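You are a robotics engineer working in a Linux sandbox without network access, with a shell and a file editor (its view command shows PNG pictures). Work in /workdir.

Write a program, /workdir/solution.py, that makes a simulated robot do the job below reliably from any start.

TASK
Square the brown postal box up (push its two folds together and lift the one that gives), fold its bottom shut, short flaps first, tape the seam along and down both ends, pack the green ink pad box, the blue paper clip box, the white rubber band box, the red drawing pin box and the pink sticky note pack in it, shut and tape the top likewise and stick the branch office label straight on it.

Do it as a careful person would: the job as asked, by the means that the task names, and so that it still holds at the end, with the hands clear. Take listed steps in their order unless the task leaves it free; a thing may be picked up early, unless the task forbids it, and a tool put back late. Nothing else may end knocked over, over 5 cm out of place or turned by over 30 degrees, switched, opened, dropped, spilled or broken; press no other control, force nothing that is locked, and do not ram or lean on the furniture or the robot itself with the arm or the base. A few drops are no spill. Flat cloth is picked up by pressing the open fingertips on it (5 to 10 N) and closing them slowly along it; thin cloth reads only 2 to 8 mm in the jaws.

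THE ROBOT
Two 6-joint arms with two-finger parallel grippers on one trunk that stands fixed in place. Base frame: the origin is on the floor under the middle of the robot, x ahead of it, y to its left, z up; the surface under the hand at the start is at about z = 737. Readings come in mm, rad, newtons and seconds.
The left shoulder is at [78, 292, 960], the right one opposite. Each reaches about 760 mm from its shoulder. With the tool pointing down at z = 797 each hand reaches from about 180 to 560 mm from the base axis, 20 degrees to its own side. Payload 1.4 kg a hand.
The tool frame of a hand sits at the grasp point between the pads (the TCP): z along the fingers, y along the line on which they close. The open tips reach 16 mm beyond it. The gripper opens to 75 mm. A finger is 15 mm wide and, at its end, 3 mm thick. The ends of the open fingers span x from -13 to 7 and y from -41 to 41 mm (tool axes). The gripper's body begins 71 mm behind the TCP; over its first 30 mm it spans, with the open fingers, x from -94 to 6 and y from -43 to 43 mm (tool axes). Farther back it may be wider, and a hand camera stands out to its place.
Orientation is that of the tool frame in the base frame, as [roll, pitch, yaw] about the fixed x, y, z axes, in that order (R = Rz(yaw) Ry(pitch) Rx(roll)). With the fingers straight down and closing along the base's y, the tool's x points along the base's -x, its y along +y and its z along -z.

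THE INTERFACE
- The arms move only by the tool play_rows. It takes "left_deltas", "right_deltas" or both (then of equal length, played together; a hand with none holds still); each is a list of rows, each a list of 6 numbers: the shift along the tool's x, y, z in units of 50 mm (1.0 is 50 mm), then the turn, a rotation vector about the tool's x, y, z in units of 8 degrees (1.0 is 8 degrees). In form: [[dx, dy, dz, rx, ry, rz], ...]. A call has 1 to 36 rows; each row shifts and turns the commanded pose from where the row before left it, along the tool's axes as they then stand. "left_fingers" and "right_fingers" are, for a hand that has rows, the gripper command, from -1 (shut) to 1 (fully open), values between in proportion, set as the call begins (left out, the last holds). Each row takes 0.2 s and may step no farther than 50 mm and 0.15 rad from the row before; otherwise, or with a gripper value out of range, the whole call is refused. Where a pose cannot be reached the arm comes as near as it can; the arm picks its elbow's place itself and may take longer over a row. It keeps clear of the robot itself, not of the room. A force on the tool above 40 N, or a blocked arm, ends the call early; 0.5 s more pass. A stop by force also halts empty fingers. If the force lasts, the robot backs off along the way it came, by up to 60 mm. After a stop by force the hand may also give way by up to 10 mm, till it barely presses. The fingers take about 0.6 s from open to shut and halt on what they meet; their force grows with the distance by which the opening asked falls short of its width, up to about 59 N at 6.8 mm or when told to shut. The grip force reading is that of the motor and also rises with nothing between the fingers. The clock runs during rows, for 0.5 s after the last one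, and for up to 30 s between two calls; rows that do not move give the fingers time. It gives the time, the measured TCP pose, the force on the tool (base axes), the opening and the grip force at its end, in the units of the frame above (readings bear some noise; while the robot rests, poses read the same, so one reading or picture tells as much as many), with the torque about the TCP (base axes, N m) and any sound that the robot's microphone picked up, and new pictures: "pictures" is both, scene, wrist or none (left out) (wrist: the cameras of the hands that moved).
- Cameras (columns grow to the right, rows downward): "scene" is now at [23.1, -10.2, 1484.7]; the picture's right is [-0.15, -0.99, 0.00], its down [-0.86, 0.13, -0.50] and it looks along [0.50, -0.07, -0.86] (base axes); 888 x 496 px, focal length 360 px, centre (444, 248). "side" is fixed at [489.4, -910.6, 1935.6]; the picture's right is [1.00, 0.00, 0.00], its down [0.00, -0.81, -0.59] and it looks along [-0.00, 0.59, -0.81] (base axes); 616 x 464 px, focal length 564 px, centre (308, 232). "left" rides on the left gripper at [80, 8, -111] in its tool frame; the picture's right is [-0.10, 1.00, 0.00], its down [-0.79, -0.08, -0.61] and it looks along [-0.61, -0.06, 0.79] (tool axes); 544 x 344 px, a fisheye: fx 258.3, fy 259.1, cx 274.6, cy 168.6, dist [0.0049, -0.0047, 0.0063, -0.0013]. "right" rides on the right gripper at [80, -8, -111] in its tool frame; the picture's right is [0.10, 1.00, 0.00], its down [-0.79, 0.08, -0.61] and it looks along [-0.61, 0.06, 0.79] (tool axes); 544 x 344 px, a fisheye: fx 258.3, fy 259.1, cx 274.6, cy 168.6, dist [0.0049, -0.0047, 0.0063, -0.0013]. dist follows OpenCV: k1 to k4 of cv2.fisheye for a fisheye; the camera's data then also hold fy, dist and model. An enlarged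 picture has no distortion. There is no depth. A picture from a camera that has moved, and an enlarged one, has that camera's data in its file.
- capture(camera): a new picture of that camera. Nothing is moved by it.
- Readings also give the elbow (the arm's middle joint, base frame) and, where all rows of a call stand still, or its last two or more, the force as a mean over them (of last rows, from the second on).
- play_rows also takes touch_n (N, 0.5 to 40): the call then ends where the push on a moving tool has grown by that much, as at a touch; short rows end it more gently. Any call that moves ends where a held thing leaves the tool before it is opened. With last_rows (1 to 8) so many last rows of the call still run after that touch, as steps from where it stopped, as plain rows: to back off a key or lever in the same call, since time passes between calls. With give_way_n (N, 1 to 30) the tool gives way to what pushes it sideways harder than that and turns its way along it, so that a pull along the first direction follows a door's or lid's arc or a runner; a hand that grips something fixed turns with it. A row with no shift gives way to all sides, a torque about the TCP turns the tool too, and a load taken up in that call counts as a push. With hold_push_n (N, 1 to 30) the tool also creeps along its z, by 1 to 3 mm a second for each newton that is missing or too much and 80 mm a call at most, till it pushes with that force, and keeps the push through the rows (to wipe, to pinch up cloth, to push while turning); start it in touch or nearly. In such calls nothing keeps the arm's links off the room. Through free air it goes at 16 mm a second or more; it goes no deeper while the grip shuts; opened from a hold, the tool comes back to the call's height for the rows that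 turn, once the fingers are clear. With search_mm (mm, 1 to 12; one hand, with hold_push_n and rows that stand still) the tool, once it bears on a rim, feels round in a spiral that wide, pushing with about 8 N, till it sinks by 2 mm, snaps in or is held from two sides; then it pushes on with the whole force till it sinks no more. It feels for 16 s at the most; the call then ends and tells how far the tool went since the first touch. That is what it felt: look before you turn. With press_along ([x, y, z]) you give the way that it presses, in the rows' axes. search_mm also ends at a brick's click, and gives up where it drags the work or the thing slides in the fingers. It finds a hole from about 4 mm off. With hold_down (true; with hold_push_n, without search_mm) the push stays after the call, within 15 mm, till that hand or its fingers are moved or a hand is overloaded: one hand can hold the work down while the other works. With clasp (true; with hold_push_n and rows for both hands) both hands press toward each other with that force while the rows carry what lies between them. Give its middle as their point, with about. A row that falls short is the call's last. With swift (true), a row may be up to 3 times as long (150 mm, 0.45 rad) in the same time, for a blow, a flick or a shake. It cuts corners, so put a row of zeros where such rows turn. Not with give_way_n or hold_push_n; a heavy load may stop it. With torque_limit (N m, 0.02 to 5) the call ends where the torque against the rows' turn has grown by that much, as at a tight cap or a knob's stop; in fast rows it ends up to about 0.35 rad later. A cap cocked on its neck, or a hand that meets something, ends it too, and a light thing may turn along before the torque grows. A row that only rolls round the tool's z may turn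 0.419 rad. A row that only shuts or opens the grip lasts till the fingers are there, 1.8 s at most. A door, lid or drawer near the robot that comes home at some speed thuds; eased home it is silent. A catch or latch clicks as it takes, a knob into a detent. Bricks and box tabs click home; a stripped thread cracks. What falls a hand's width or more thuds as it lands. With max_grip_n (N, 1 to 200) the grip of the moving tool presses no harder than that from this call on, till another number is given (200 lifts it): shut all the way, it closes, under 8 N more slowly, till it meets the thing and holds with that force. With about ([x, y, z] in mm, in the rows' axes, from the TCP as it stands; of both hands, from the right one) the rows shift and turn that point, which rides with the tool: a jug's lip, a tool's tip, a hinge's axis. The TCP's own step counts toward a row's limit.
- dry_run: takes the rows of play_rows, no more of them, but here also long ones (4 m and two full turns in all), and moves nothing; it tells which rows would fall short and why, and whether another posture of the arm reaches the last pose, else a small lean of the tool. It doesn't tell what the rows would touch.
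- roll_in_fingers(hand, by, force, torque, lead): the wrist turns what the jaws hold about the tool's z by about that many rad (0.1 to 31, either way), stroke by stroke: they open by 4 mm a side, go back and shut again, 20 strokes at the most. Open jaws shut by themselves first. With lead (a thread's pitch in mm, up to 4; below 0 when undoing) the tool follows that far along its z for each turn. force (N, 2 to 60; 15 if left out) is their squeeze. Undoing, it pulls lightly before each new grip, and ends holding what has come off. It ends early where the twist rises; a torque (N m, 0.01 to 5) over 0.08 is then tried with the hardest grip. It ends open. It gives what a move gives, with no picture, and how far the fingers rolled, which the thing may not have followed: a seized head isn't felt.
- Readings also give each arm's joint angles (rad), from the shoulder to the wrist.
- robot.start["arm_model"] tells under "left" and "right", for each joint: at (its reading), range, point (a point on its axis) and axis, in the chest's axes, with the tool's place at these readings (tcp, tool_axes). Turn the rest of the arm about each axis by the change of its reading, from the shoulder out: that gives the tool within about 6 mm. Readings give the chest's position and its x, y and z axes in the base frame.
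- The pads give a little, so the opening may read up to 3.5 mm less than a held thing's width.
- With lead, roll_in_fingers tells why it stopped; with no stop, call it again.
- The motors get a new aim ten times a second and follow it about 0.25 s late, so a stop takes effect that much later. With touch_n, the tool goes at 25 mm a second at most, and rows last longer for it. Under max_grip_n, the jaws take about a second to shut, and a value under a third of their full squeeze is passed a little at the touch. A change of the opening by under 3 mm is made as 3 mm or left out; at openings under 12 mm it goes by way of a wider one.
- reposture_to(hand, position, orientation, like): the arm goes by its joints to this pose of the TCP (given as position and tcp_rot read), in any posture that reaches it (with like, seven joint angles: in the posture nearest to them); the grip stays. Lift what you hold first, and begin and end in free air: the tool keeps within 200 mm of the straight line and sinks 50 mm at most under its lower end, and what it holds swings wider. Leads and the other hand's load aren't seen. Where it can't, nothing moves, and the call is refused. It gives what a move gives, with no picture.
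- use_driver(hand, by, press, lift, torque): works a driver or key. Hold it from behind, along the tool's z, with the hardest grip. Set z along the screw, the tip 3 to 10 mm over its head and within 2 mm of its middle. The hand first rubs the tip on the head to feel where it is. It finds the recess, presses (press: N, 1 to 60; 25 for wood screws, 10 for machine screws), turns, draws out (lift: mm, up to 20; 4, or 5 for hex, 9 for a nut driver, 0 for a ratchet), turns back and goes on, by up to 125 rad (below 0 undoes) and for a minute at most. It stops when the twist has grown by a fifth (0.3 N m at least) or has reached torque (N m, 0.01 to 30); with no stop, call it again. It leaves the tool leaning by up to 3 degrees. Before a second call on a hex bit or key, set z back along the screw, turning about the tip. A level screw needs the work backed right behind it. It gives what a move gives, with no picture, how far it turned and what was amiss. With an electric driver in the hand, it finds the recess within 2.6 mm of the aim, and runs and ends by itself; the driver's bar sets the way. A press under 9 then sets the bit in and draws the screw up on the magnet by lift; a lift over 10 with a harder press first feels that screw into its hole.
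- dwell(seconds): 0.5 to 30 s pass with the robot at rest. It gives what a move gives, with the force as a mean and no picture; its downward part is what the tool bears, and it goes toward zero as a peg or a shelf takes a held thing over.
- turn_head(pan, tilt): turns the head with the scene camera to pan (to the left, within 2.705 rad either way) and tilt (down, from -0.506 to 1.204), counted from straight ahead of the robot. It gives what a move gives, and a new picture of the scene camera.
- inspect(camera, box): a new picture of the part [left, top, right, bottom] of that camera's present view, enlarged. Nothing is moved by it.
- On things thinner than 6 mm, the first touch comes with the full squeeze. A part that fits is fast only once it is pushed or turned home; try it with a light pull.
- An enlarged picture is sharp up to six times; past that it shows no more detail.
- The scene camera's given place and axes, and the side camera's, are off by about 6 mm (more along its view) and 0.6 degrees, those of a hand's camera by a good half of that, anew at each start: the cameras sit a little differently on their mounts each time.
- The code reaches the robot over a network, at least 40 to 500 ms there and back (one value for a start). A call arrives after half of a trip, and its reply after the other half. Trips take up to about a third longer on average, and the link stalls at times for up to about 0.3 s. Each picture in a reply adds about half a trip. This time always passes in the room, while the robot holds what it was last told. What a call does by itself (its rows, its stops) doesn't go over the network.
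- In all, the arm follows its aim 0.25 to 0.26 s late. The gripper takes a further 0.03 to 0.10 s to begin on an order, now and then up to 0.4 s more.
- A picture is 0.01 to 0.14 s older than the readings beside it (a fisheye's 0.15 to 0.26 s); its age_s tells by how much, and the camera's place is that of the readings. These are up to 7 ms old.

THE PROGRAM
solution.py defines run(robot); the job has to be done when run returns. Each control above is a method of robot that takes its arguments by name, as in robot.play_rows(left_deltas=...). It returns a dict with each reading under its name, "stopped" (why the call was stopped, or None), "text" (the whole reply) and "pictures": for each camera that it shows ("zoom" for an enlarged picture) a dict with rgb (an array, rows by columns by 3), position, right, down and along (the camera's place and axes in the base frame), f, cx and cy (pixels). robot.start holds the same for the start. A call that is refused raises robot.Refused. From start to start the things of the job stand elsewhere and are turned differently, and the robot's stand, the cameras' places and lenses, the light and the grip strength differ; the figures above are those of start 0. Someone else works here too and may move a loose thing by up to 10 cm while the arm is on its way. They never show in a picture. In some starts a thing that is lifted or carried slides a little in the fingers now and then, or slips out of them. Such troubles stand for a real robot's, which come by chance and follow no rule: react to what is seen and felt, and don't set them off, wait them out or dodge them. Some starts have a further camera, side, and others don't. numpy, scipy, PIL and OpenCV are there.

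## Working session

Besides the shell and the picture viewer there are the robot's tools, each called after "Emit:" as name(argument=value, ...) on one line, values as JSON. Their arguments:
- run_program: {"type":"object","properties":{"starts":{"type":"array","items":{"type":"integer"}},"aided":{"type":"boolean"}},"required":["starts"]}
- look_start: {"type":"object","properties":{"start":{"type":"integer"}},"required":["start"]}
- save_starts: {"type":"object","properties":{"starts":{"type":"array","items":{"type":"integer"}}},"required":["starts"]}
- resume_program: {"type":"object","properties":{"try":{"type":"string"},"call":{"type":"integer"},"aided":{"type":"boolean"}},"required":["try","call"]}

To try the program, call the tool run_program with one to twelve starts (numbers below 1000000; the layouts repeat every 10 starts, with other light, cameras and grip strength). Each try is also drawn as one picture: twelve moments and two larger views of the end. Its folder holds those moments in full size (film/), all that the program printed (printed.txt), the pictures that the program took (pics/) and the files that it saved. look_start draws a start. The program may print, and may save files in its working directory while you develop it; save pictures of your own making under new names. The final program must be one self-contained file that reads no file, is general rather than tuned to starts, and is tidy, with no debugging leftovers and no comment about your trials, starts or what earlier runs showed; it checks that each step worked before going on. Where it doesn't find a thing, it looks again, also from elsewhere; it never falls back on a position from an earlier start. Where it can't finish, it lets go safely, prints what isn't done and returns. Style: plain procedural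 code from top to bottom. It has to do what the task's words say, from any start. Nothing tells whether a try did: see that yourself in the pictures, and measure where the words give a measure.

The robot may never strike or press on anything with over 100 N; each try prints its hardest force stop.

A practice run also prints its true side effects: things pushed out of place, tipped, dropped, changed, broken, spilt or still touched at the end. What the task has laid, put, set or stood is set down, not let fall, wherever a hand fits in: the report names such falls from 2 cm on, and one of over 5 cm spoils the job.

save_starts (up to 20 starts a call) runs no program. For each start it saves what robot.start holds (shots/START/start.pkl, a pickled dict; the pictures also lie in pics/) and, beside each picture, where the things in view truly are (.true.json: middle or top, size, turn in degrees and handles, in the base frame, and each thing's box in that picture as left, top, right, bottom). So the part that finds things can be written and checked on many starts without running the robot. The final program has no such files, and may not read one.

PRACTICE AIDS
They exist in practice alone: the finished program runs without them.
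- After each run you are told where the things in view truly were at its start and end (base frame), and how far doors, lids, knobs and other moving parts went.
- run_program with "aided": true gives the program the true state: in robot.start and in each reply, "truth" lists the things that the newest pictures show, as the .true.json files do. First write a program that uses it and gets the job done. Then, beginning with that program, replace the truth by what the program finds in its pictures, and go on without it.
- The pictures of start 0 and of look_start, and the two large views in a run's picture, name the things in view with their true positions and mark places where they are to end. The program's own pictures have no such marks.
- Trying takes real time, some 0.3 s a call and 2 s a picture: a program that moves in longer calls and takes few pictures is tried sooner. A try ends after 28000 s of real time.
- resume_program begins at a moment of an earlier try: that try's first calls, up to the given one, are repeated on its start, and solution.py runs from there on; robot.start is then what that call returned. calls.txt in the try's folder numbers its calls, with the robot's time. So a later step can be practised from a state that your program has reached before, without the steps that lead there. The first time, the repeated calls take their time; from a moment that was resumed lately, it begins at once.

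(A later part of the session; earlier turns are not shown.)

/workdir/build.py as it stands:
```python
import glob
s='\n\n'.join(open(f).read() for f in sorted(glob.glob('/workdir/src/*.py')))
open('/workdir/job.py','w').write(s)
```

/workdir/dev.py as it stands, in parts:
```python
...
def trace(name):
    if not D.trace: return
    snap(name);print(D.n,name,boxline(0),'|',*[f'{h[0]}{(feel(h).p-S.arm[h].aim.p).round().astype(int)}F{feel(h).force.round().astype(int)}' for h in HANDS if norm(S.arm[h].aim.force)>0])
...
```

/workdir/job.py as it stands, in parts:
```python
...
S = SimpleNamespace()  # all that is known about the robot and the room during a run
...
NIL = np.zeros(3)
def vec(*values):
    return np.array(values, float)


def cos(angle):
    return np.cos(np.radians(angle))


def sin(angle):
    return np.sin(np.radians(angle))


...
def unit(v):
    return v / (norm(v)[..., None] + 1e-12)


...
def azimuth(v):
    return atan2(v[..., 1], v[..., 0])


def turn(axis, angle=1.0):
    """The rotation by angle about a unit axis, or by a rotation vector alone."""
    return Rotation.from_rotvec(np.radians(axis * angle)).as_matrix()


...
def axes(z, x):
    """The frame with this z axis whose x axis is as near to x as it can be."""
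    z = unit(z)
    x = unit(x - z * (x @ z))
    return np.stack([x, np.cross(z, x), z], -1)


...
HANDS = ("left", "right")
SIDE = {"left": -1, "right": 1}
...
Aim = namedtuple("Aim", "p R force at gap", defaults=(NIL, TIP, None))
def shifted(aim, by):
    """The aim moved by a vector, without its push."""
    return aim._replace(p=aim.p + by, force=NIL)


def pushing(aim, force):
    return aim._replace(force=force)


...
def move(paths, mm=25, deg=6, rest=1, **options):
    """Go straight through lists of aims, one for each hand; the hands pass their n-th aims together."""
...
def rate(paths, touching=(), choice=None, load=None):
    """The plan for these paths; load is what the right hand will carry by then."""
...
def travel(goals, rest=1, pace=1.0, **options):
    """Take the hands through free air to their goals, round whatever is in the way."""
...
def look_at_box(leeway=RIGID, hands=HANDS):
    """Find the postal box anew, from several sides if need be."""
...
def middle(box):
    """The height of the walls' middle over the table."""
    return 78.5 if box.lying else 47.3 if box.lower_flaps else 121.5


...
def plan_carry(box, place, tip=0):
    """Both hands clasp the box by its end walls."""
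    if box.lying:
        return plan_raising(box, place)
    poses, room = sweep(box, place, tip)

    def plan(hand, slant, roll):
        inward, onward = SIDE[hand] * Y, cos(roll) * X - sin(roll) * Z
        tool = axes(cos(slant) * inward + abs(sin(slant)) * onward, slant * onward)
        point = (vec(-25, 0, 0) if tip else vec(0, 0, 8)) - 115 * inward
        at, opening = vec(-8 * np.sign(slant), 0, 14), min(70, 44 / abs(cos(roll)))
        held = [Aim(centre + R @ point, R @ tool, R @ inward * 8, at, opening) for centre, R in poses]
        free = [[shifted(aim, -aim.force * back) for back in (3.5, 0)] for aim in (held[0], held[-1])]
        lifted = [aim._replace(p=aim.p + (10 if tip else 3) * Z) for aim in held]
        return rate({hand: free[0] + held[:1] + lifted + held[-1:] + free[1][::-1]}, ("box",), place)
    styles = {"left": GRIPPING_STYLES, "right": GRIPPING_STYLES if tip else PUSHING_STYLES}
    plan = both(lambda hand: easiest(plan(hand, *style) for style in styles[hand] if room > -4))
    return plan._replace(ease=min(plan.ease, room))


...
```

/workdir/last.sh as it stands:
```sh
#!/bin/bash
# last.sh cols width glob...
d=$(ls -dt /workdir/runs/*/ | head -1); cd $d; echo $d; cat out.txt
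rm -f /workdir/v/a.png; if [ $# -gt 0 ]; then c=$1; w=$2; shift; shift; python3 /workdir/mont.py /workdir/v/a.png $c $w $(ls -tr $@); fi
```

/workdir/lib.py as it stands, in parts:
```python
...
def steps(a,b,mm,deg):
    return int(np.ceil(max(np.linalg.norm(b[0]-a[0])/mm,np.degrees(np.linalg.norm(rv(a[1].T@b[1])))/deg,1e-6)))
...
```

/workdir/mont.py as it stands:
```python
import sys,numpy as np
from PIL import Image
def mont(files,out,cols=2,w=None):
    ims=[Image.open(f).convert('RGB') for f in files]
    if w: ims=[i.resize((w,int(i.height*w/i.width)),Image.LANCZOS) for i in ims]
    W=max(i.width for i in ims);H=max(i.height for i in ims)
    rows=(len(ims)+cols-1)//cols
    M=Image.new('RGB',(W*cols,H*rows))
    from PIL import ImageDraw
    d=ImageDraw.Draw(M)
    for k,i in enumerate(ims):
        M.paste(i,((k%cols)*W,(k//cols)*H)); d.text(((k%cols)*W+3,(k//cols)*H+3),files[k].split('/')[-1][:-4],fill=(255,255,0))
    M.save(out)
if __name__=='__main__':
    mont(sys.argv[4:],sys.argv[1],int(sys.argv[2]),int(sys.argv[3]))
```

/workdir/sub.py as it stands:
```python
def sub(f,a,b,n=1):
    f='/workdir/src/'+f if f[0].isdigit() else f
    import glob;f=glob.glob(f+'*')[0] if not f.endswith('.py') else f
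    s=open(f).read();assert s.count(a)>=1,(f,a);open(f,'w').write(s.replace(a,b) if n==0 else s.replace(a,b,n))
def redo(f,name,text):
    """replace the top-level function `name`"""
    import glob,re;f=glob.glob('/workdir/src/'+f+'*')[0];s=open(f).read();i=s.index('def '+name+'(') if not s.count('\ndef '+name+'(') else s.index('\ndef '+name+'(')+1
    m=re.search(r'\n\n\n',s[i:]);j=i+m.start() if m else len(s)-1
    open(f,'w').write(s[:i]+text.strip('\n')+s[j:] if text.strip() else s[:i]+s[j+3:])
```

View /workdir/v/a.png

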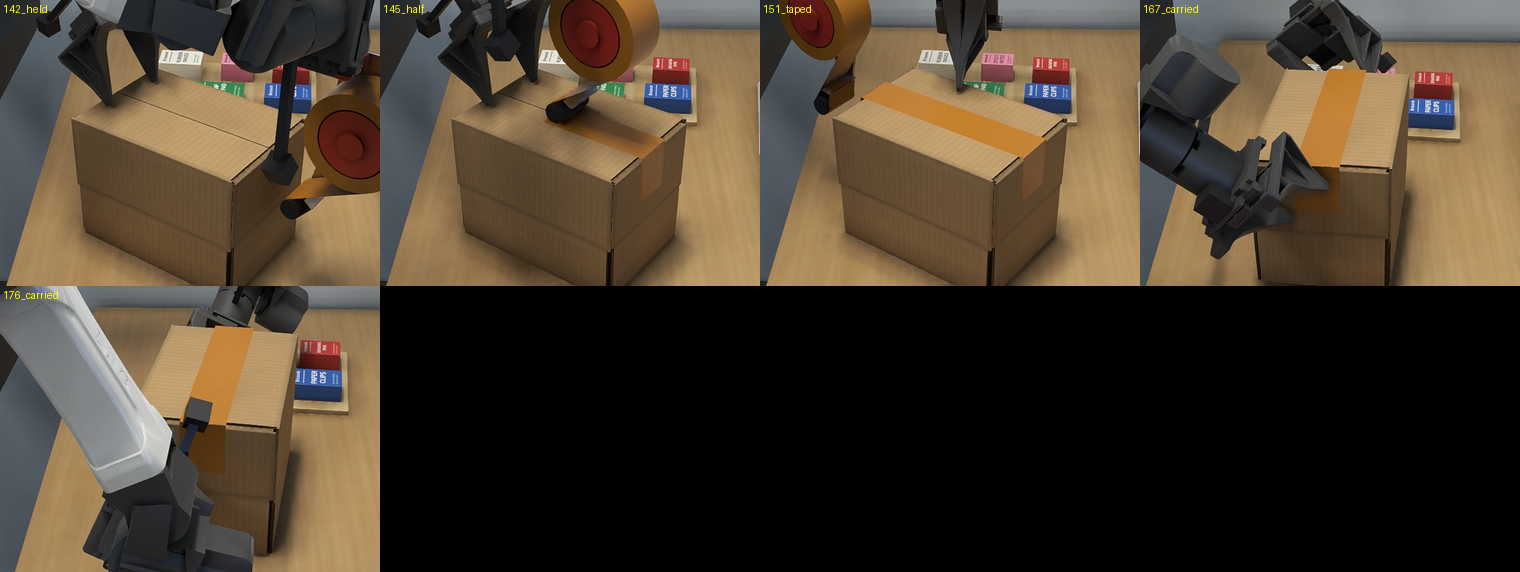

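```bash
cd /workdir
cat > exp.py <<'EOF'
from dev import *
def test():
    for slant,roll,F in ((-25,20,5),(15,60,5),(15,60,8)):
        look_at_box();c=S.box.place[:3]+middle(S.box)*Z;R=turn(Z,S.box.place[3]);A={}
        for hand in HANDS:
            inward, onward = SIDE[hand] * Y, cos(roll) * X - sin(roll) * Z
            tool = axes(cos(slant) * inward + abs(sin(slant)) * onward, slant * onward)
            A[hand]=Aim(c+R@(vec(-55,0,-18)-115*inward),R@tool,R@inward,vec(-8*np.sign(slant),0,14),0)
        print('STYLE',slant,roll,F,'ease',rate({h:[A[h]] for h in HANDS},('box',)).ease.round())
        travel({h:shifted(a,-30*a.force) for h,a in A.items()})
        move({h:[shifted(a,NIL),pushing(a,a.force*F)] for h,a in A.items()},mm=10)
        for z in (30,55):
            move({h:[pushing(shifted(a,z*Z),a.force*F)] for h,a in A.items()},mm=8,rest=4);trace('z%d'%z)
        if F<8:
            move({h:[pushing(a,a.force*F),shifted(a,-5*a.force),shifted(a,-30*a.force)] for h,a in A.items()},mm=8)
    for z,F in ((85,8),(85,8),(85,6),(85,4.5)):
        move({h:[pushing(shifted(a,z*Z),a.force*F)] for h,a in A.items()},mm=8,rest=8);trace('z%d'%z)
def setup(steps):
    return steps[:10]+[('t',test)]
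EOF
```

```text
(no output)
```

Emit:
resume_program(try="056_start6", call=168, aided=true)

```text
start 6: the program ran to its end; ended at 499 s after 35 calls; force stops 0; side effects: post carton right is still touched; post carton left is still touched; picture: runs/057_start6/film.png
truly, at the start (base frame, mm): brown postal box middle [453.0, 29.0, 744.0], turned -87.0 degrees; green ink pad box middle [482.0, 236.0, 761.0], turned 87.0 degrees; brown postal box inside top [413.0, 27.0, 820.0], turned -87.0 degrees; blue paper clip box middle [592.0, 231.0, 763.0], turned 87.0 degrees; white rubber band box middle [418.0, 329.0, 765.0], turned 87.0 degrees; red drawing pin box middle [600.0, 320.0, 764.0], turned 87.0 degrees; pink sticky note pack middle [512.0, 324.0, 766.0], turned 87.0 degrees; branch office label middle [492.0, -503.0, 817.0], turned -90.0 degrees; brown postal box back bottom flap middle [377.0, -125.0, 753.0], turned to 0.0 degrees (shut 90.0, open 0.0); brown postal box right bottom flap middle [383.0, -160.0, 746.0], turned to -0.0 degrees (shut 90.0, open 0.0); goods board middle [506.0, 280.0, 746.0], turned 87.0 degrees; brown postal box front bottom flap middle [369.0, 25.0, 744.0], turned to 0.0 degrees (shut 90.0, open 0.0); brown postal box left bottom flap middle [371.0, 60.0, 750.0], turned to 0.0 degrees (shut 90.0, open 0.0); brown postal box back wall middle [461.0, -120.0, 753.0], turned to 178.0 degrees (shut 90.0, open 0.0); brown postal box right wall middle [463.0, -156.0, 746.0], turned to 2.0 degrees (shut 90.0, open 0.0); brown postal box left wall middle [451.0, 64.0, 750.0], turned to 2.0 degrees (shut 90.0, open 0.0)
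truly, at the end (base frame, mm): brown postal box middle [441.0, -42.0, 939.0], turned -98.0 degrees; green ink pad box middle [482.0, 236.0, 761.0], turned 87.0 degrees; blue paper clip box middle [592.0, 231.0, 763.0], turned 87.0 degrees; white rubber band box middle [418.0, 329.0, 765.0], turned 87.0 degrees; red drawing pin box middle [600.0, 320.0, 764.0], turned 87.0 degrees; pink sticky note pack middle [512.0, 324.0, 766.0], turned 87.0 degrees; branch office label middle [492.0, -503.0, 817.0], turned -90.0 degrees; brown postal box right wall middle [413.0, -153.0, 865.0], turned to 90.0 degrees (shut 90.0, open 0.0); brown postal box left wall middle [443.0, 69.0, 860.0], turned to 90.1 degrees (shut 90.0, open 0.0); brown postal box left top flap middle [365.0, 80.0, 874.0], turned to 0.0 degrees (shut 90.0, open 0.0); brown postal box right top flap middle [335.0, -142.0, 879.0], turned to 0.0 degrees (shut 90.0, open 0.0); brown postal box right bottom flap middle [459.0, -121.0, 858.0], turned to 89.9 degrees (shut 90.0, open 0.0); brown postal box left bottom flap middle [479.0, 25.0, 854.0], turned to 89.9 degrees (shut 90.0, open 0.0); brown postal box front top flap middle [359.0, -31.0, 953.0], turned to -0.8 degrees (shut 90.0, open 0.0); brown postal box front bottom flap middle [479.0, -48.0, 894.0], turned to 90.2 degrees (shut 90.0, open 0.0); brown postal box back bottom flap middle [466.0, -48.0, 817.0], turned to 90.2 degrees (shut 90.0, open 0.0)
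truly, parts that move: brown postal box back bottom flap turns from 90 (shut) to 0 (open) degrees: 0 at the start, 0 to 90.3 on the way, 90.2 at the end; brown postal box right bottom flap turns from 90 (shut) to 0 (open) degrees: -0 at the start, -0 to 90 on the way, 89.9 at the end; brown postal box front bottom flap turns from 90 (shut) to 0 (open) degrees: 0 at the start, 0 to 90.3 on the way, 90.2 at the end; brown postal box left bottom flap turns from 90 (shut) to 0 (open) degrees: 0 at the start, 0 to 90 on the way, 89.9 at the end; brown postal box back wall turns from 90 (shut) to 0 (open) degrees: 178 at the start, 89.9 to 178 on the way, 89.9 at the end; brown postal box right wall turns from 90 (shut) to 0 (open) degrees: 2 at the start, 2 to 90.1 on the way, 90 at the end; brown postal box left wall turns from 90 (shut) to 0 (open) degrees: 2 at the start, 2 to 90.1 on the way, 90.1 at the end; brown postal box left top flap turns from 90 (shut) to 0 (open) degrees: 0 at the start, 0 to 0 on the way, 0 at the end
```

```bash
cd /workdir && ./last.sh 5 300 '[0-9]*.png' | cut -c1-150 | sed 's/w=90.*|/|/'
```

```text
/workdir/runs/057_start6/
resumed /workdir/runs/056_start6/state_10_168_t416.6.pkl
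== 10 t call 168 t 416.6
   box [461 -45  -5  90  90  90  90  90] moved [8 0 1] q 0.22 170    true [2.  0.  2.5] yaw+0.2 w=90 bb=90 fb=90 lb=90 rb=90
STYLE -25 20 5 ease 8.0
175 z30 [11.9  0.9 18.1] yaw-0.1 TILT14 | l[ 3  0 -3]F[-1 -4  0] r[-1  1  1]F[-1  4 -1]
177 z55 [11.8  1.2 24.8] yaw+0.4 TILT31 | l[ 3 -1 -3]F[-1 -4  0] r[1 0 1]F[-1  4 -1]
   box [467 -46  -5  90  90  90  90  90] moved [6 0 0] q 0.25 180    true [2.5 1.4 2.5] yaw+0.6 w=90 bb=90 fb=90 lb=89 rb=89
STYLE 15 60 5 ease 2.0
184 z30 [ 9.3  0.6 15.4] yaw+0.3 TILT12 | l[-1  0 -7]F[-1 -4  1] r[ 4 -1  1]F[-1  4  0]
186 z55 [ 8.8 -0.5 24.4] yaw-1.1 TILT28 | l[ 1  0 -6]F[ 0 -5  1] r[ 2 -1  0]F[-1  4  0]
   box [469 -47  -6  90  90  90  90  90] moved [ 2 -1 -1] q 0.25 189    true [3.  1.2 2.5] yaw+0.1 w=90 bb=90 fb=90 lb=89 rb=89
STYLE 15 60 8 ease 2.0
193 z30 [13.7  3.1 17.7] yaw+0.6 TILT13 | l[ 1  1 -6]F[ 0 -8  1] r[2 1 2]F[1 7 1]
195 z55 [12.9  1.5 24.9] yaw-0.6 TILT29 | l[ 3  1 -5]F[ 0 -9  1] r[1 1 1]F[-2  5  0]
197 z85 [-40.3   0.3   1.7] yaw-1.7 TILT9 | l[ 1  2 -6]F[-1 -8  1] r[-1  1  0]F[-3  5  0]
199 z85 [-40.3   0.3   1.7] yaw-1.7 TILT9 | l[ 1  2 -6]F[-1 -8  1] r[-1  1  0]F[-3  5  0]
201 z85 [-41.    0.7   1.9] yaw-2.2 TILT10 | l[ 1  1 -5]F[ 0 -6  1] r[-3  2 -1]F[-1  4  1]
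203 z85 [-40.8   0.5   2.1] yaw-2.0 TILT9 | l[ 1  1 -5]F[ 0 -5  1] r[-2  1  0]F[0 3 1]
== end call 202 t 499.0
heard [(143, 'rip, rip, rip'), (144, 'rip'), (149, 'rip, rip, rip, rip'), (150, 'snap')]
```

View /workdir/v/a.png

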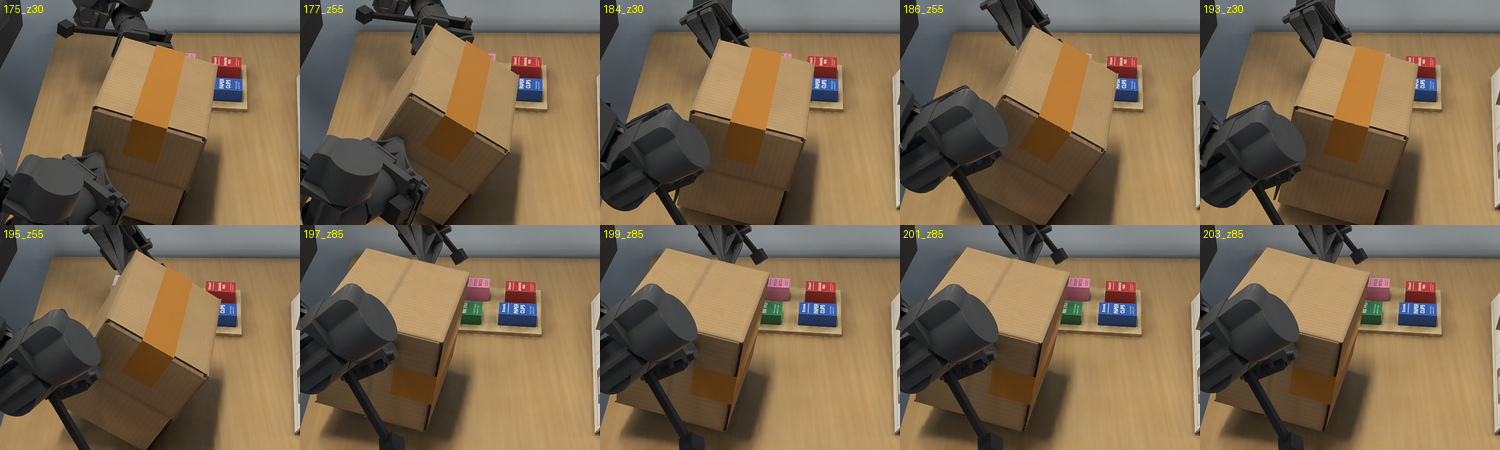

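```bash
cd /workdir && python3 - <<'EOF'
from sub import *
sub('62','''(vec(-25, 0, 0) if tip else vec(0, 0, 8)) - 115''','''(vec(-55, 0, -14) if tip else vec(0, 0, 8)) - 115''')
sub('62','''min(70, 44 / abs(cos(roll)))''','''0 if tip else min(70, 44 / abs(cos(roll)))''')
sub('62','''R @ inward * 8, at''','''R @ inward * (6 if tip else 9), at''')
sub('62','''        held = [Aim(centre + R @ point, R @ tool, R @ inward''','''        held = [Aim(centre + R @ point, turn(Z, azimuth(R[:, 1]) - 90) @ tool, R @ inward''')
sub('62','''shifted(aim, -aim.force * back) for back in (3.5, 0)''','''shifted(aim, -back * unit(aim.force)) for back in (28, 0)''')
sub('62','''aim.p + (10 if tip else 3) * Z)''','''aim.p + (S.table + 194 - aim.p[2] if tip else 1) * Z)''')
sub('62','''"""Both hands clasp the box by its end walls."""''','''"""Both hands clasp the box by its end walls. Lifted by shut fingertips near its front, it swings onto its side."""''')
EOF
python3 build.py; cat src/75_pack.py src/80_label.py; sed -n '1,/^RIGID/p' src/55_things.py; cat > exp.py <<'EOF'
from dev import *
def setup(steps):
    return steps[:17]
EOF
```

```text
# ---------------------------------------------------------------- packing
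# The hand is nearly as long as the box, so its slant settles where along the box it sets a thing down.

FLOOR = 7.5
Slot = namedtuple("Slot", "slants across bottom")


def packing_order():
    """The goods and their slots: the three farthest at the box's right end, one on top; the two nearest in its middle."""
    by_distance = sorted(GOODS, key=lambda thing: norm(S.place[thing.name][:3] - SHOULDER["left"]))
    (short, long), (first, second, third) = [sorted(group, key=lambda thing: thing.blocks[0][2]) for group in (by_distance[:2], by_distance[2:])]
    pile = FLOOR + max(first.blocks[0][5], second.blocks[0][5])
    end, centre = (35, 40), (0, 4, 8, 12)
    return [(first, Slot(end, -34, FLOOR)), (second, Slot(end, 34, FLOOR)), (third, Slot(end, 0, pile)),
            (long, Slot(centre, -34, FLOOR)), (short, Slot(centre, 34, FLOOR))]


def plan_packing(box, thing, slot):
    """The way down into a slot; the choice is the grip that goes with it."""
    _, _, length, width, _, height = thing.blocks[0]

    def plan(slant):
        along = max(-9 - 1.7 * slant, -72)
        right_end = along - 13 if slant < 20 else -104
        grip = Aim(vec(right_end + length / 2 - along, 0, max(21, height - 5)), pointing(0, 90 - slant), NIL, NIL, width + 20)
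        goal = Aim(vec(slot.across, along, slot.bottom + grip.p[2]), turn(Y, -slot.across / 4) @ turn(Z, -90) @ grip.R, NIL, NIL, 0)
        way = [shifted(goal, vec(-slot.across * inward, aside, top - goal.p[2]))
               for inward, aside, top in ((0.5, 12, 215), (0.3, 10, 95), (0.2, 0, 70))] + [goal]
        pick = rate({"left": [aim_on(S.place[thing.name], grip)]}, [good.name for good in GOODS] + ["box", "table"])
        put = rate(paths_on(box.place, {"left": way}), [good.name for good in GOODS] + ["box", "table"], grip)
        return put._replace(ease=min(put.ease, pick.ease) + 6)
    return easiest(map(plan, slot.slants))


def plan_all_packing(box):
    return Plan(min(plan_packing(box, thing, slot).ease for thing, slot in S.packing), {})


def pack(index):
    thing, slot = S.packing[index]
    look_at_box((0, 8, 8, 8), hands=("left",))
    _, paths, grip = plan_packing(S.box, thing, slot)
    aim = reach_for(thing, "left", grip, 65 * Z)
    move({"left": [over(aim, 30), aim]}, mm=15)
    settle("left")
    fingers("left", 0, rows=5, max_grip_n=14)
    print("   gap", gap("left"))  # DEV
    width = thing.blocks[0][3]
    if abs(gap("left") - width) > 6:
        move({"left": [aim, over(aim)]})
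        raise Failed(f"the fingers missed the {thing.name}")
    S.arm["left"].load = Load(0.6, -grip.p @ grip.R, np.array([np.r_[(15 * Z - grip.p) @ grip.R, 30]]))
    del S.solids[thing.name]
    move({"left": [over(S.arm["left"].aim, 70)]}, mm=15, rest=0)
    travel(starts(paths))
    move(part(paths, 1, 3), mm=14)
    settle("left")
    goal = paths["left"][-1]
    move({"left": [over(goal, 4), pushing(goal, -2 * Z)]}, mm=8)
    print("   down", feel("left").p - goal.p, feel("left").force)  # DEV
    trace("in")  # DEV
    S.arm["left"].load = None
    move({"left": [opened(goal, width + 8)]}, rest=2, max_grip_n=200)
    move({"left": [opened(aim, width + 8) for aim in paths["left"][::-1]]}, mm=18, rest=0)
# ---------------------------------------------------------------- labelling

def plan_labelling(box):
    def plan(heading, dip, roll):
        grip = Aim(vec(-39, 0, 75), pointing(heading, dip, roll), NIL, TIP, 30)
        pick = [shifted(grip, -45 * X), grip, shifted(grip, 110 * Z)]
        put = [Aim(vec(-36, -75, 98 + rise), turn(Z, 90) @ grip.R, NIL, TIP, 0) for rise in (80, 0)]
        return Plan(min(rate(paths_on(S.place[LABEL.name], {"right": pick}), (LABEL.name,)).ease,
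                        rate(paths_on(box.place, {"right": put}), ("box",)).ease), {}, (heading, dip, roll))
    return easiest(itertools.starmap(plan, by_preference((0, -20, -40, 20), (15, 25, 35), (90, -90))))


def stick_label():
    feasible(plan_labelling(S.box))
# ---------------------------------------------------------------- finding the things

def block(x, y, length, width, bottom, top):
    """The top and the sides of an upright block."""
    lid = vec(x, y, top) + np.array([(-1, -1, 0), (1, -1, 0), (1, 1, 0), (-1, 1, 0)]) * vec(length, width, 0) / 2
    drop = (top - bottom) * Z
    return [lid] + [np.array([a, b, b - drop, a - drop]) for a, b in zip(lid, np.roll(lid, 1, 0)) if top > bottom]


def circle(centre, radius):
    return centre + 1.02 * radius * level(np.arange(0, 360, 30))


def ring(centre, radius):
    """A thin ring, as faces."""
    inner, outer = circle(centre, radius - 0.3), circle(centre, radius + 0.3)
    return [np.array([inner[i - 1], inner[i], outer[i], outer[i - 1]]) for i in range(len(inner))]


# A thing in its own frame: its tint, the patches that have this tint, its faces and the blocks that it fills.
# A tint is log(red / green) and log(blue / green) less those of the table's wood.
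Thing = namedtuple("Thing", "name tint patches faces blocks")
RED, WHITE = (0.72, 0.24), (-0.18, 0.28)


def packet(name, tint, length, width, height):
    faces = block(0, 0, length, width, 0, height)
    return Thing(name, tint, faces[:1], faces, [(0, 0, length, width, 0, height)])


GREEN_BOX = packet("green ink pad box", (-0.8, -0.08), 84, 52, 22)
BLUE_BOX = packet("blue paper clip box", (-0.52, 0.76), 72, 46, 26)
WHITE_BOX = packet("white rubber band box", WHITE, 70, 48, 30)
RED_BOX = packet("red drawing pin box", RED, 60, 44, 28)
PINK_PACK = packet("pink sticky note pack", (0.27, 0.46), 52, 40, 32)
GOODS = (GREEN_BOX, BLUE_BOX, WHITE_BOX, RED_BOX, PINK_PACK)
BOARD_HEIGHT = 8
HUB, HANDLE = vec(36.5, 8.5, 54), (-93.5, -17.7, 120, 20, 12, 46)
GUN = Thing("tape gun", RED, [circle(HUB, 36), block(*HANDLE)[0]], block(*HANDLE) + ring(HUB, 36) + ring(HUB, 54),
            [HANDLE, *[(36.5, 8.5, *size, 0, 56) for size in ((106, 50), (86, 86), (50, 106))], (115, -35, 76, 54, 0, 56)])
FEEDER = (26, 0, 118, 120, 0, 74)
LABEL = Thing("branch office label", WHITE, block(0, 0, 114, 76, 75, 75), block(0, 0, 114, 76, 75, 75), [FEEDER, (0, 0, 114, 76, 70, 76)])


RIGID, WALLS, FLAPS = np.zeros(5), vec(1, 0, 0, 0, 0), vec(0, 1, 1, 1, 1)
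```

Emit:
resume_program(try="056_start6", call=168, aided=true)

```text
start 6: the program ran to its end; ended at 464 s after 13 calls; force stops 0; side effects: none; picture: runs/058_start6/film.png
truly, at the start (base frame, mm): brown postal box middle [453.0, 29.0, 744.0], turned -87.0 degrees; green ink pad box middle [482.0, 236.0, 761.0], turned 87.0 degrees; brown postal box inside top [413.0, 27.0, 820.0], turned -87.0 degrees; blue paper clip box middle [592.0, 231.0, 763.0], turned 87.0 degrees; white rubber band box middle [418.0, 329.0, 765.0], turned 87.0 degrees; red drawing pin box middle [600.0, 320.0, 764.0], turned 87.0 degrees; pink sticky note pack middle [512.0, 324.0, 766.0], turned 87.0 degrees; branch office label middle [492.0, -503.0, 817.0], turned -90.0 degrees; brown postal box back bottom flap middle [377.0, -125.0, 753.0], turned to 0.0 degrees (shut 90.0, open 0.0); brown postal box right bottom flap middle [383.0, -160.0, 746.0], turned to -0.0 degrees (shut 90.0, open 0.0); goods board middle [506.0, 280.0, 746.0], turned 87.0 degrees; brown postal box front bottom flap middle [369.0, 25.0, 744.0], turned to 0.0 degrees (shut 90.0, open 0.0); brown postal box left bottom flap middle [371.0, 60.0, 750.0], turned to 0.0 degrees (shut 90.0, open 0.0); brown postal box back wall middle [461.0, -120.0, 753.0], turned to 178.0 degrees (shut 90.0, open 0.0); brown postal box right wall middle [463.0, -156.0, 746.0], turned to 2.0 degrees (shut 90.0, open 0.0); brown postal box left wall middle [451.0, 64.0, 750.0], turned to 2.0 degrees (shut 90.0, open 0.0)
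truly, at the end (base frame, mm): brown postal box middle [441.0, 31.0, 897.0], turned -124.0 degrees; green ink pad box middle [482.0, 236.0, 761.0], turned 87.0 degrees; blue paper clip box middle [592.0, 231.0, 763.0], turned 87.0 degrees; white rubber band box middle [418.0, 329.0, 765.0], turned 87.0 degrees; red drawing pin box middle [600.0, 320.0, 764.0], turned 87.0 degrees; pink sticky note pack middle [512.0, 324.0, 766.0], turned 87.0 degrees; branch office label middle [492.0, -503.0, 817.0], turned -90.0 degrees; brown postal box front top flap middle [371.0, 78.0, 897.0], turned to 0.3 degrees (shut 90.0, open 0.0); brown postal box right top flap middle [312.0, -16.0, 820.0], turned to -0.0 degrees (shut 90.0, open 0.0); brown postal box right wall middle [378.0, -61.0, 820.0], turned to 90.2 degrees (shut 90.0, open 0.0); brown postal box front bottom flap middle [478.0, 6.0, 859.0], turned to 90.2 degrees (shut 90.0, open 0.0); brown postal box right bottom flap middle [434.0, -53.0, 821.0], turned to 89.9 degrees (shut 90.0, open 0.0); brown postal box left top flap middle [437.0, 169.0, 820.0], turned to 0.0 degrees (shut 90.0, open 0.0); brown postal box back top flap middle [371.0, 79.0, 744.0], turned to 0.9 degrees (shut 90.0, open 0.0); brown postal box back bottom flap middle [479.0, 7.0, 782.0], turned to 90.2 degrees (shut 90.0, open 0.0); brown postal box back wall middle [441.0, 32.0, 744.0], turned to 89.8 degrees (shut 90.0, open 0.0)
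truly, parts that move: brown postal box back bottom flap turns from 90 (shut) to 0 (open) degrees: 0 at the start, 0 to 90.3 on the way, 90.2 at the end; brown postal box right bottom flap turns from 90 (shut) to 0 (open) degrees: -0 at the start, -0 to 90 on the way, 89.9 at the end; brown postal box front bottom flap turns from 90 (shut) to 0 (open) degrees: 0 at the start, 0 to 90.3 on the way, 90.2 at the end; brown postal box left bottom flap turns from 90 (shut) to 0 (open) degrees: 0 at the start, 0 to 90 on the way, 89.9 at the end; brown postal box back wall turns from 90 (shut) to 0 (open) degrees: 178 at the start, 89.8 to 178 on the way, 89.8 at the end; brown postal box right wall turns from 90 (shut) to 0 (open) degrees: 2 at the start, 2 to 90.2 on the way, 90.2 at the end; brown postal box left wall turns from 90 (shut) to 0 (open) degrees: 2 at the start, 2 to 90.1 on the way, 90.1 at the end; brown postal box left top flap turns from 90 (shut) to 0 (open) degrees: 0 at the start, 0 to 0 on the way, 0 at the end
```

```bash
cd /workdir && ./last.sh 5 300 '[0-9]*.png' | cut -c1-150 | sed 's/ bb=90.*rb=[89].//'
```

```text
/workdir/runs/058_start6/
resumed /workdir/runs/056_start6/state_10_168_t416.6.pkl
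== 10 laying it over call 168 t 416.6
   box [460 -46  -5  90  90  90  90  90] moved [8 0 1] q 0.23 170    true [2.2 0.3 2.5] yaw+0.1 w=90
   box [458 -46  -5  90  90  90  90  90] moved [-2 -1  0] q 0.29 173    true [4.3 1.2 2.5] yaw-0.1 w=90
   span 228.9 [(array([ 0.3, -0.3, -3.3]), array([ 0.1, -6.4,  1.4])), (array([-5.8,  1.4,  0.8]), array([ 0.5,  5.9, -0.3]))]
   span 202.0 [(array([ -0.4, -12.9,  33.4]), array([ 0.1, -0.7, -4.9])), (array([-9.8, 14.3, 33.3]), array([-1.2, -0.2, -5.2]))]
176 carried [-16.  11.   3.] yaw-8.9 w=90 | l[  0 -13  33]F[ 0 -1 -5] r[-10  14  33]F[-1  0 -5]
== 11 standing it upright call 177 t 448.7
   box [434  49 -24  90   0   0   0   0] moved [-19  94 -30] q 0.01 179    true [-13.4  75.4   2.5] yaw-35.3 w=90
   box [438  31 -34  90   0   0   0   0] moved [-14  76 -40] q 0.30 181    true [1.8 1.8 2.5] yaw-0.1 w=90
   ease 3
181 463.7   File "/workdir/job.py", line 1724, in stand_upright
    raise_box(place_for(places(facing()), 90, plan_all_packing))
    ~~~~~~~~~^^^^^^^^^^^^^^^^^^^^^^^^^^^^^^^^^^^^^^^^^^^^^^^^^^^
  File "/workdir/job.py", line 1296, in raise_box
    paths = approach(lambda: plan_raising(S.box, place))
  File "/workdir/job.py", line 1066, in approach
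    views, expected = look_from(starts(paths)), S.box.place
                      ~~~~~~~~~^^^^^^^^^^^^^^^
  File "/workdir/job.py", line 563, in look_from
    travel(goals, rest=4, pictures="wrist")
    ~~~~~~^^^^^^^^^^^^^^^^^^^^^^^^^^^^^^^^^
  File "/workdir/job.py", line 462, in travel
    raise Failed("there is no free way for the arms")
job.Failed: there is no free way for the arms

heard [(143, 'rip, rip, rip'), (144, 'rip'), (149, 'rip, rip, rip, rip'), (150, 'snap')]
```

View /workdir/v/a.png

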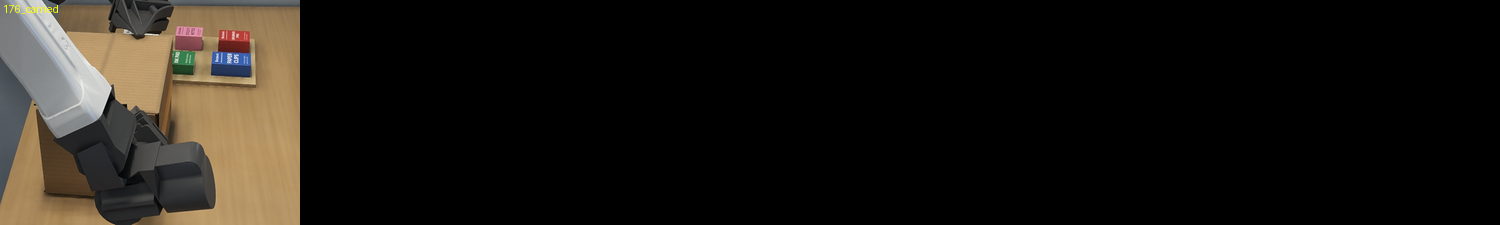

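```bash
cd /workdir && ls && wc -l src/*.py && cat sub.py build.py exp.py && cat dev.py
```

```text
__pycache__
build.py
dev.py
exp.py
job.py
last.sh
lib.py
mock.py
mocks.sh
mont.py
off.py
old
outs.sh
pics
runs
shots
solution.py
src
start0
sub.py
t1.py
t2.py
v
vf.py
wrapper.py
   86 src/00_basics.py
  106 src/10_arm.py
  128 src/20_motion.py
  141 src/30_plan.py
   97 src/40_camera.py
  112 src/45_survey.py
  111 src/50_fit.py
  260 src/55_things.py
  117 src/60_square.py
  135 src/62_carry.py
  139 src/64_fold.py
  132 src/70_tape.py
   64 src/75_pack.py
   14 src/80_label.py
   74 src/90_main.py
 1716 total
def sub(f,a,b,n=1):
    f='/workdir/src/'+f if f[0].isdigit() else f
    import glob;f=glob.glob(f+'*')[0] if not f.endswith('.py') else f
    s=open(f).read();assert s.count(a)>=1,(f,a);open(f,'w').write(s.replace(a,b) if n==0 else s.replace(a,b,n))
def redo(f,name,text):
    """replace the top-level function `name`"""
    import glob,re;f=glob.glob('/workdir/src/'+f+'*')[0];s=open(f).read();i=s.index('def '+name+'(') if not s.count('\ndef '+name+'(') else s.index('\ndef '+name+'(')+1
    m=re.search(r'\n\n\n',s[i:]);j=i+m.start() if m else len(s)-1
    open(f,'w').write(s[:i]+text.strip('\n')+s[j:] if text.strip() else s[:i]+s[j+3:])
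import glob
s='\n\n'.join(open(f).read() for f in sorted(glob.glob('/workdir/src/*.py')))
open('/workdir/job.py','w').write(s)
from dev import *
def setup(steps):
    return steps[:17]
"""dev harness: runs job.STEPS with truth logging, state pickles (auto resume) and hooks from exp.py"""
import sys,os,glob,pickle,contextlib,traceback,shutil,time,copy
import job
from job import *
from PIL import Image
np.set_printoptions(precision=1,suppress=True,linewidth=220)
D=SimpleNamespace(n=0,T={},k=0,heard=[],t=0)
class Proxy:
    def __init__(s,r): s.r=r;s.start=r.start;s.Refused=r.Refused
    def __getattr__(s,name):
        def f(**k):
            r=getattr(s.r,name)(**k);D.n+=1;note(r)
            if r.get('stopped'): print(D.n,'STOPPED',r['stopped'])
            odd=[l for l in r['text'].split('\n') if 'reach' in l or 'short' in l or 'clear' in l]
            if odd: print(D.n,'TEXT',odd)
            if r.get('heard'): D.heard.append((D.n,r['heard']))
            return r
        return f
def note(r):
    if 'time_s' in r: D.t=r['time_s'];D.m=D.n
    for t in r.get('truth',[]) or []: D.T[t['name'].replace('brown postal box ','')]=dict(t,n=D.n)
def save(i):
    pickle.dump((vars(D),{k:v for k,v in vars(S).items() if k!='robot' and (k!='views' or i==1)},i),open(f'state_{i:02d}_{D.n}_t{D.t}.pkl','wb'))
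def main(robot):
    import exp
    P=Proxy(robot);first=0;t=robot.start.get('time_s',1)
    if t>0:
        fs=[f for f in glob.glob('/workdir/runs/*/state_*_t*.pkl') if abs(float(f.split('_t')[-1][:-4])-t)<.06]
        for f in sorted(fs,key=os.path.getmtime)[::-1]:
            d,s,first=pickle.load(open(f,'rb'))
            if 'left_position' not in robot.start or norm(vec(*s['reply']['left_position'])-robot.start['left_position'])<3: break
        vars(D).update(d);D.n=getattr(D,'m',D.n-1);vars(S).update(s);S.robot=P;print('resumed',f)
    else: note(robot.start);D.first=robot.start['pictures'];job.begin(P)
    steps=exp.setup(list(job.STEPS))
    for i,(name,fn,*a) in enumerate(steps):
        if i<first: continue
        if i>first: save(i)
        print(f'== {i} {name} call {getattr(D,"m",D.n)} t {D.t}');fn(*a)
    save(len(steps));print('== end call',D.m,'t',D.t)
def run(robot):
    shutil.copy('/workdir/exp.py','exp.txt');shutil.copy('/workdir/job.py','job.txt')
    with open('out.txt','w',buffering=1) as f, contextlib.redirect_stdout(f):
        try: main(robot)
        except Exception: print(D.n,D.t,''.join(traceback.format_exc().splitlines(True)[7:])[-900:])
        if D.heard: print('heard',[(n,str(h)[:40]) for n,h in D.heard][-12:])
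PARTS={'brown postal box':('centre',(0,0,-76.7)),'back wall':('centre',(0,0,76.7)),'right wall':('centre',(111.7,0,0)),'left wall':('centre',(-111.7,0,0))}
for _e,_s in (('bottom',-1),('top',1)):
    PARTS.update({f'front {_e} flap':('pivot',(0,45.5*_s,-76.7)),f'back {_e} flap':('pivot',(0,45.5*_s,76.7)),f'right {_e} flap':('pivot',(111.7,41.5*_s,0)),f'left {_e} flap':('pivot',(-111.7,41.5*_s,0))})
def boxpose(age=2):
    k=[n for n in PARTS if n in D.T and D.T[n]['n']>=D.n-age and PARTS[n][0] in D.T[n]]
    if len(k)<3: return None
    th=shear();a=np.array([PARTS[n][1] for n in k],float);b=np.array([D.T[n][PARTS[n][0]] for n in k])
    h=np.clip(a[:,2]+75,0,150);e=a[:,0]-np.clip(a[:,0],-110,110);a[:,0]+=h*cos(th)+e*(sin(th)-1);a[:,2]+=h*(sin(th)-1)-e*cos(th)
    R=Rotation.align_vectors(b-b.mean(0),a-a.mean(0))[0].as_matrix()
    return b.mean(0)-R@a.mean(0),R
def shear():
    c=[(D.T[n]['n'],180-D.T[n]['now'] if n=='back wall' else D.T[n]['now']) for n in('back wall','left wall','right wall') if n in D.T];return max(c)[1] if c else 90
def boxline(age=2):
    o=''.join(' '+''.join(w[0] for w in n.split()[:2])+'=%d'%D.T[n]['now'] for n in sorted(D.T,key=lambda n:n.split()[::-1]) if 'flap' in n and D.T[n]['n']>=D.n-age and abs(D.T[n]['now'])>2.5);b=boxpose(age)
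    if not b: return '?'+o
    d=(b[0]-S.box.place[:3]-middle(S.box)*Z)@turn(Z,S.box.place[3]);tilt=np.degrees(np.arccos(min(1,abs(b[1][2]).max())))
    return '%s yaw%+.1f'%(d,wrap(azimuth(b[1][:,0])+90-S.box.place[3],180))+(' TILT%.0f'%tilt if tilt>1.5 else '')+' w=%d'%shear()+o
def snap(name,point=None,radius=170,cam=None):
    pics=D.first;cam=cam or('side' if 'side' in pics else 'scene');point=S.box.place[:3]+(middle(S.box)+25)*Z if point is None else point
    if cam=='side' and cam not in S.view: S.view[cam]=view_of(pics[cam],cam)
    v=job.close_up(cam,point,radius);Image.fromarray(v.rgb).save(f'{D.n:03d}_{name.replace(" ","_")}.png');return v
def trace(name):
    if not D.trace: return
    snap(name);print(D.n,name,boxline(0),'|',*[f'{h[0]}{(feel(h).p-S.arm[h].aim.p).round().astype(int)}F{feel(h).force.round().astype(int)}' for h in HANDS if norm(S.arm[h].aim.force)>0])
job.trace=trace;D.trace=True
_fit_box=job.fit_box
def fit_box(views,*a):
    before=copy.deepcopy(S.box);r=_fit_box(views,*a)
    if hasattr(S,'robot'):
        print(D.n,'   true',boxline());pickle.dump((views,a,before,S.table,copy.deepcopy(D.T),D.n),open(f'fit_{D.n:03d}.pkl','wb'))
    return r
job.fit_box=fit_box
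```

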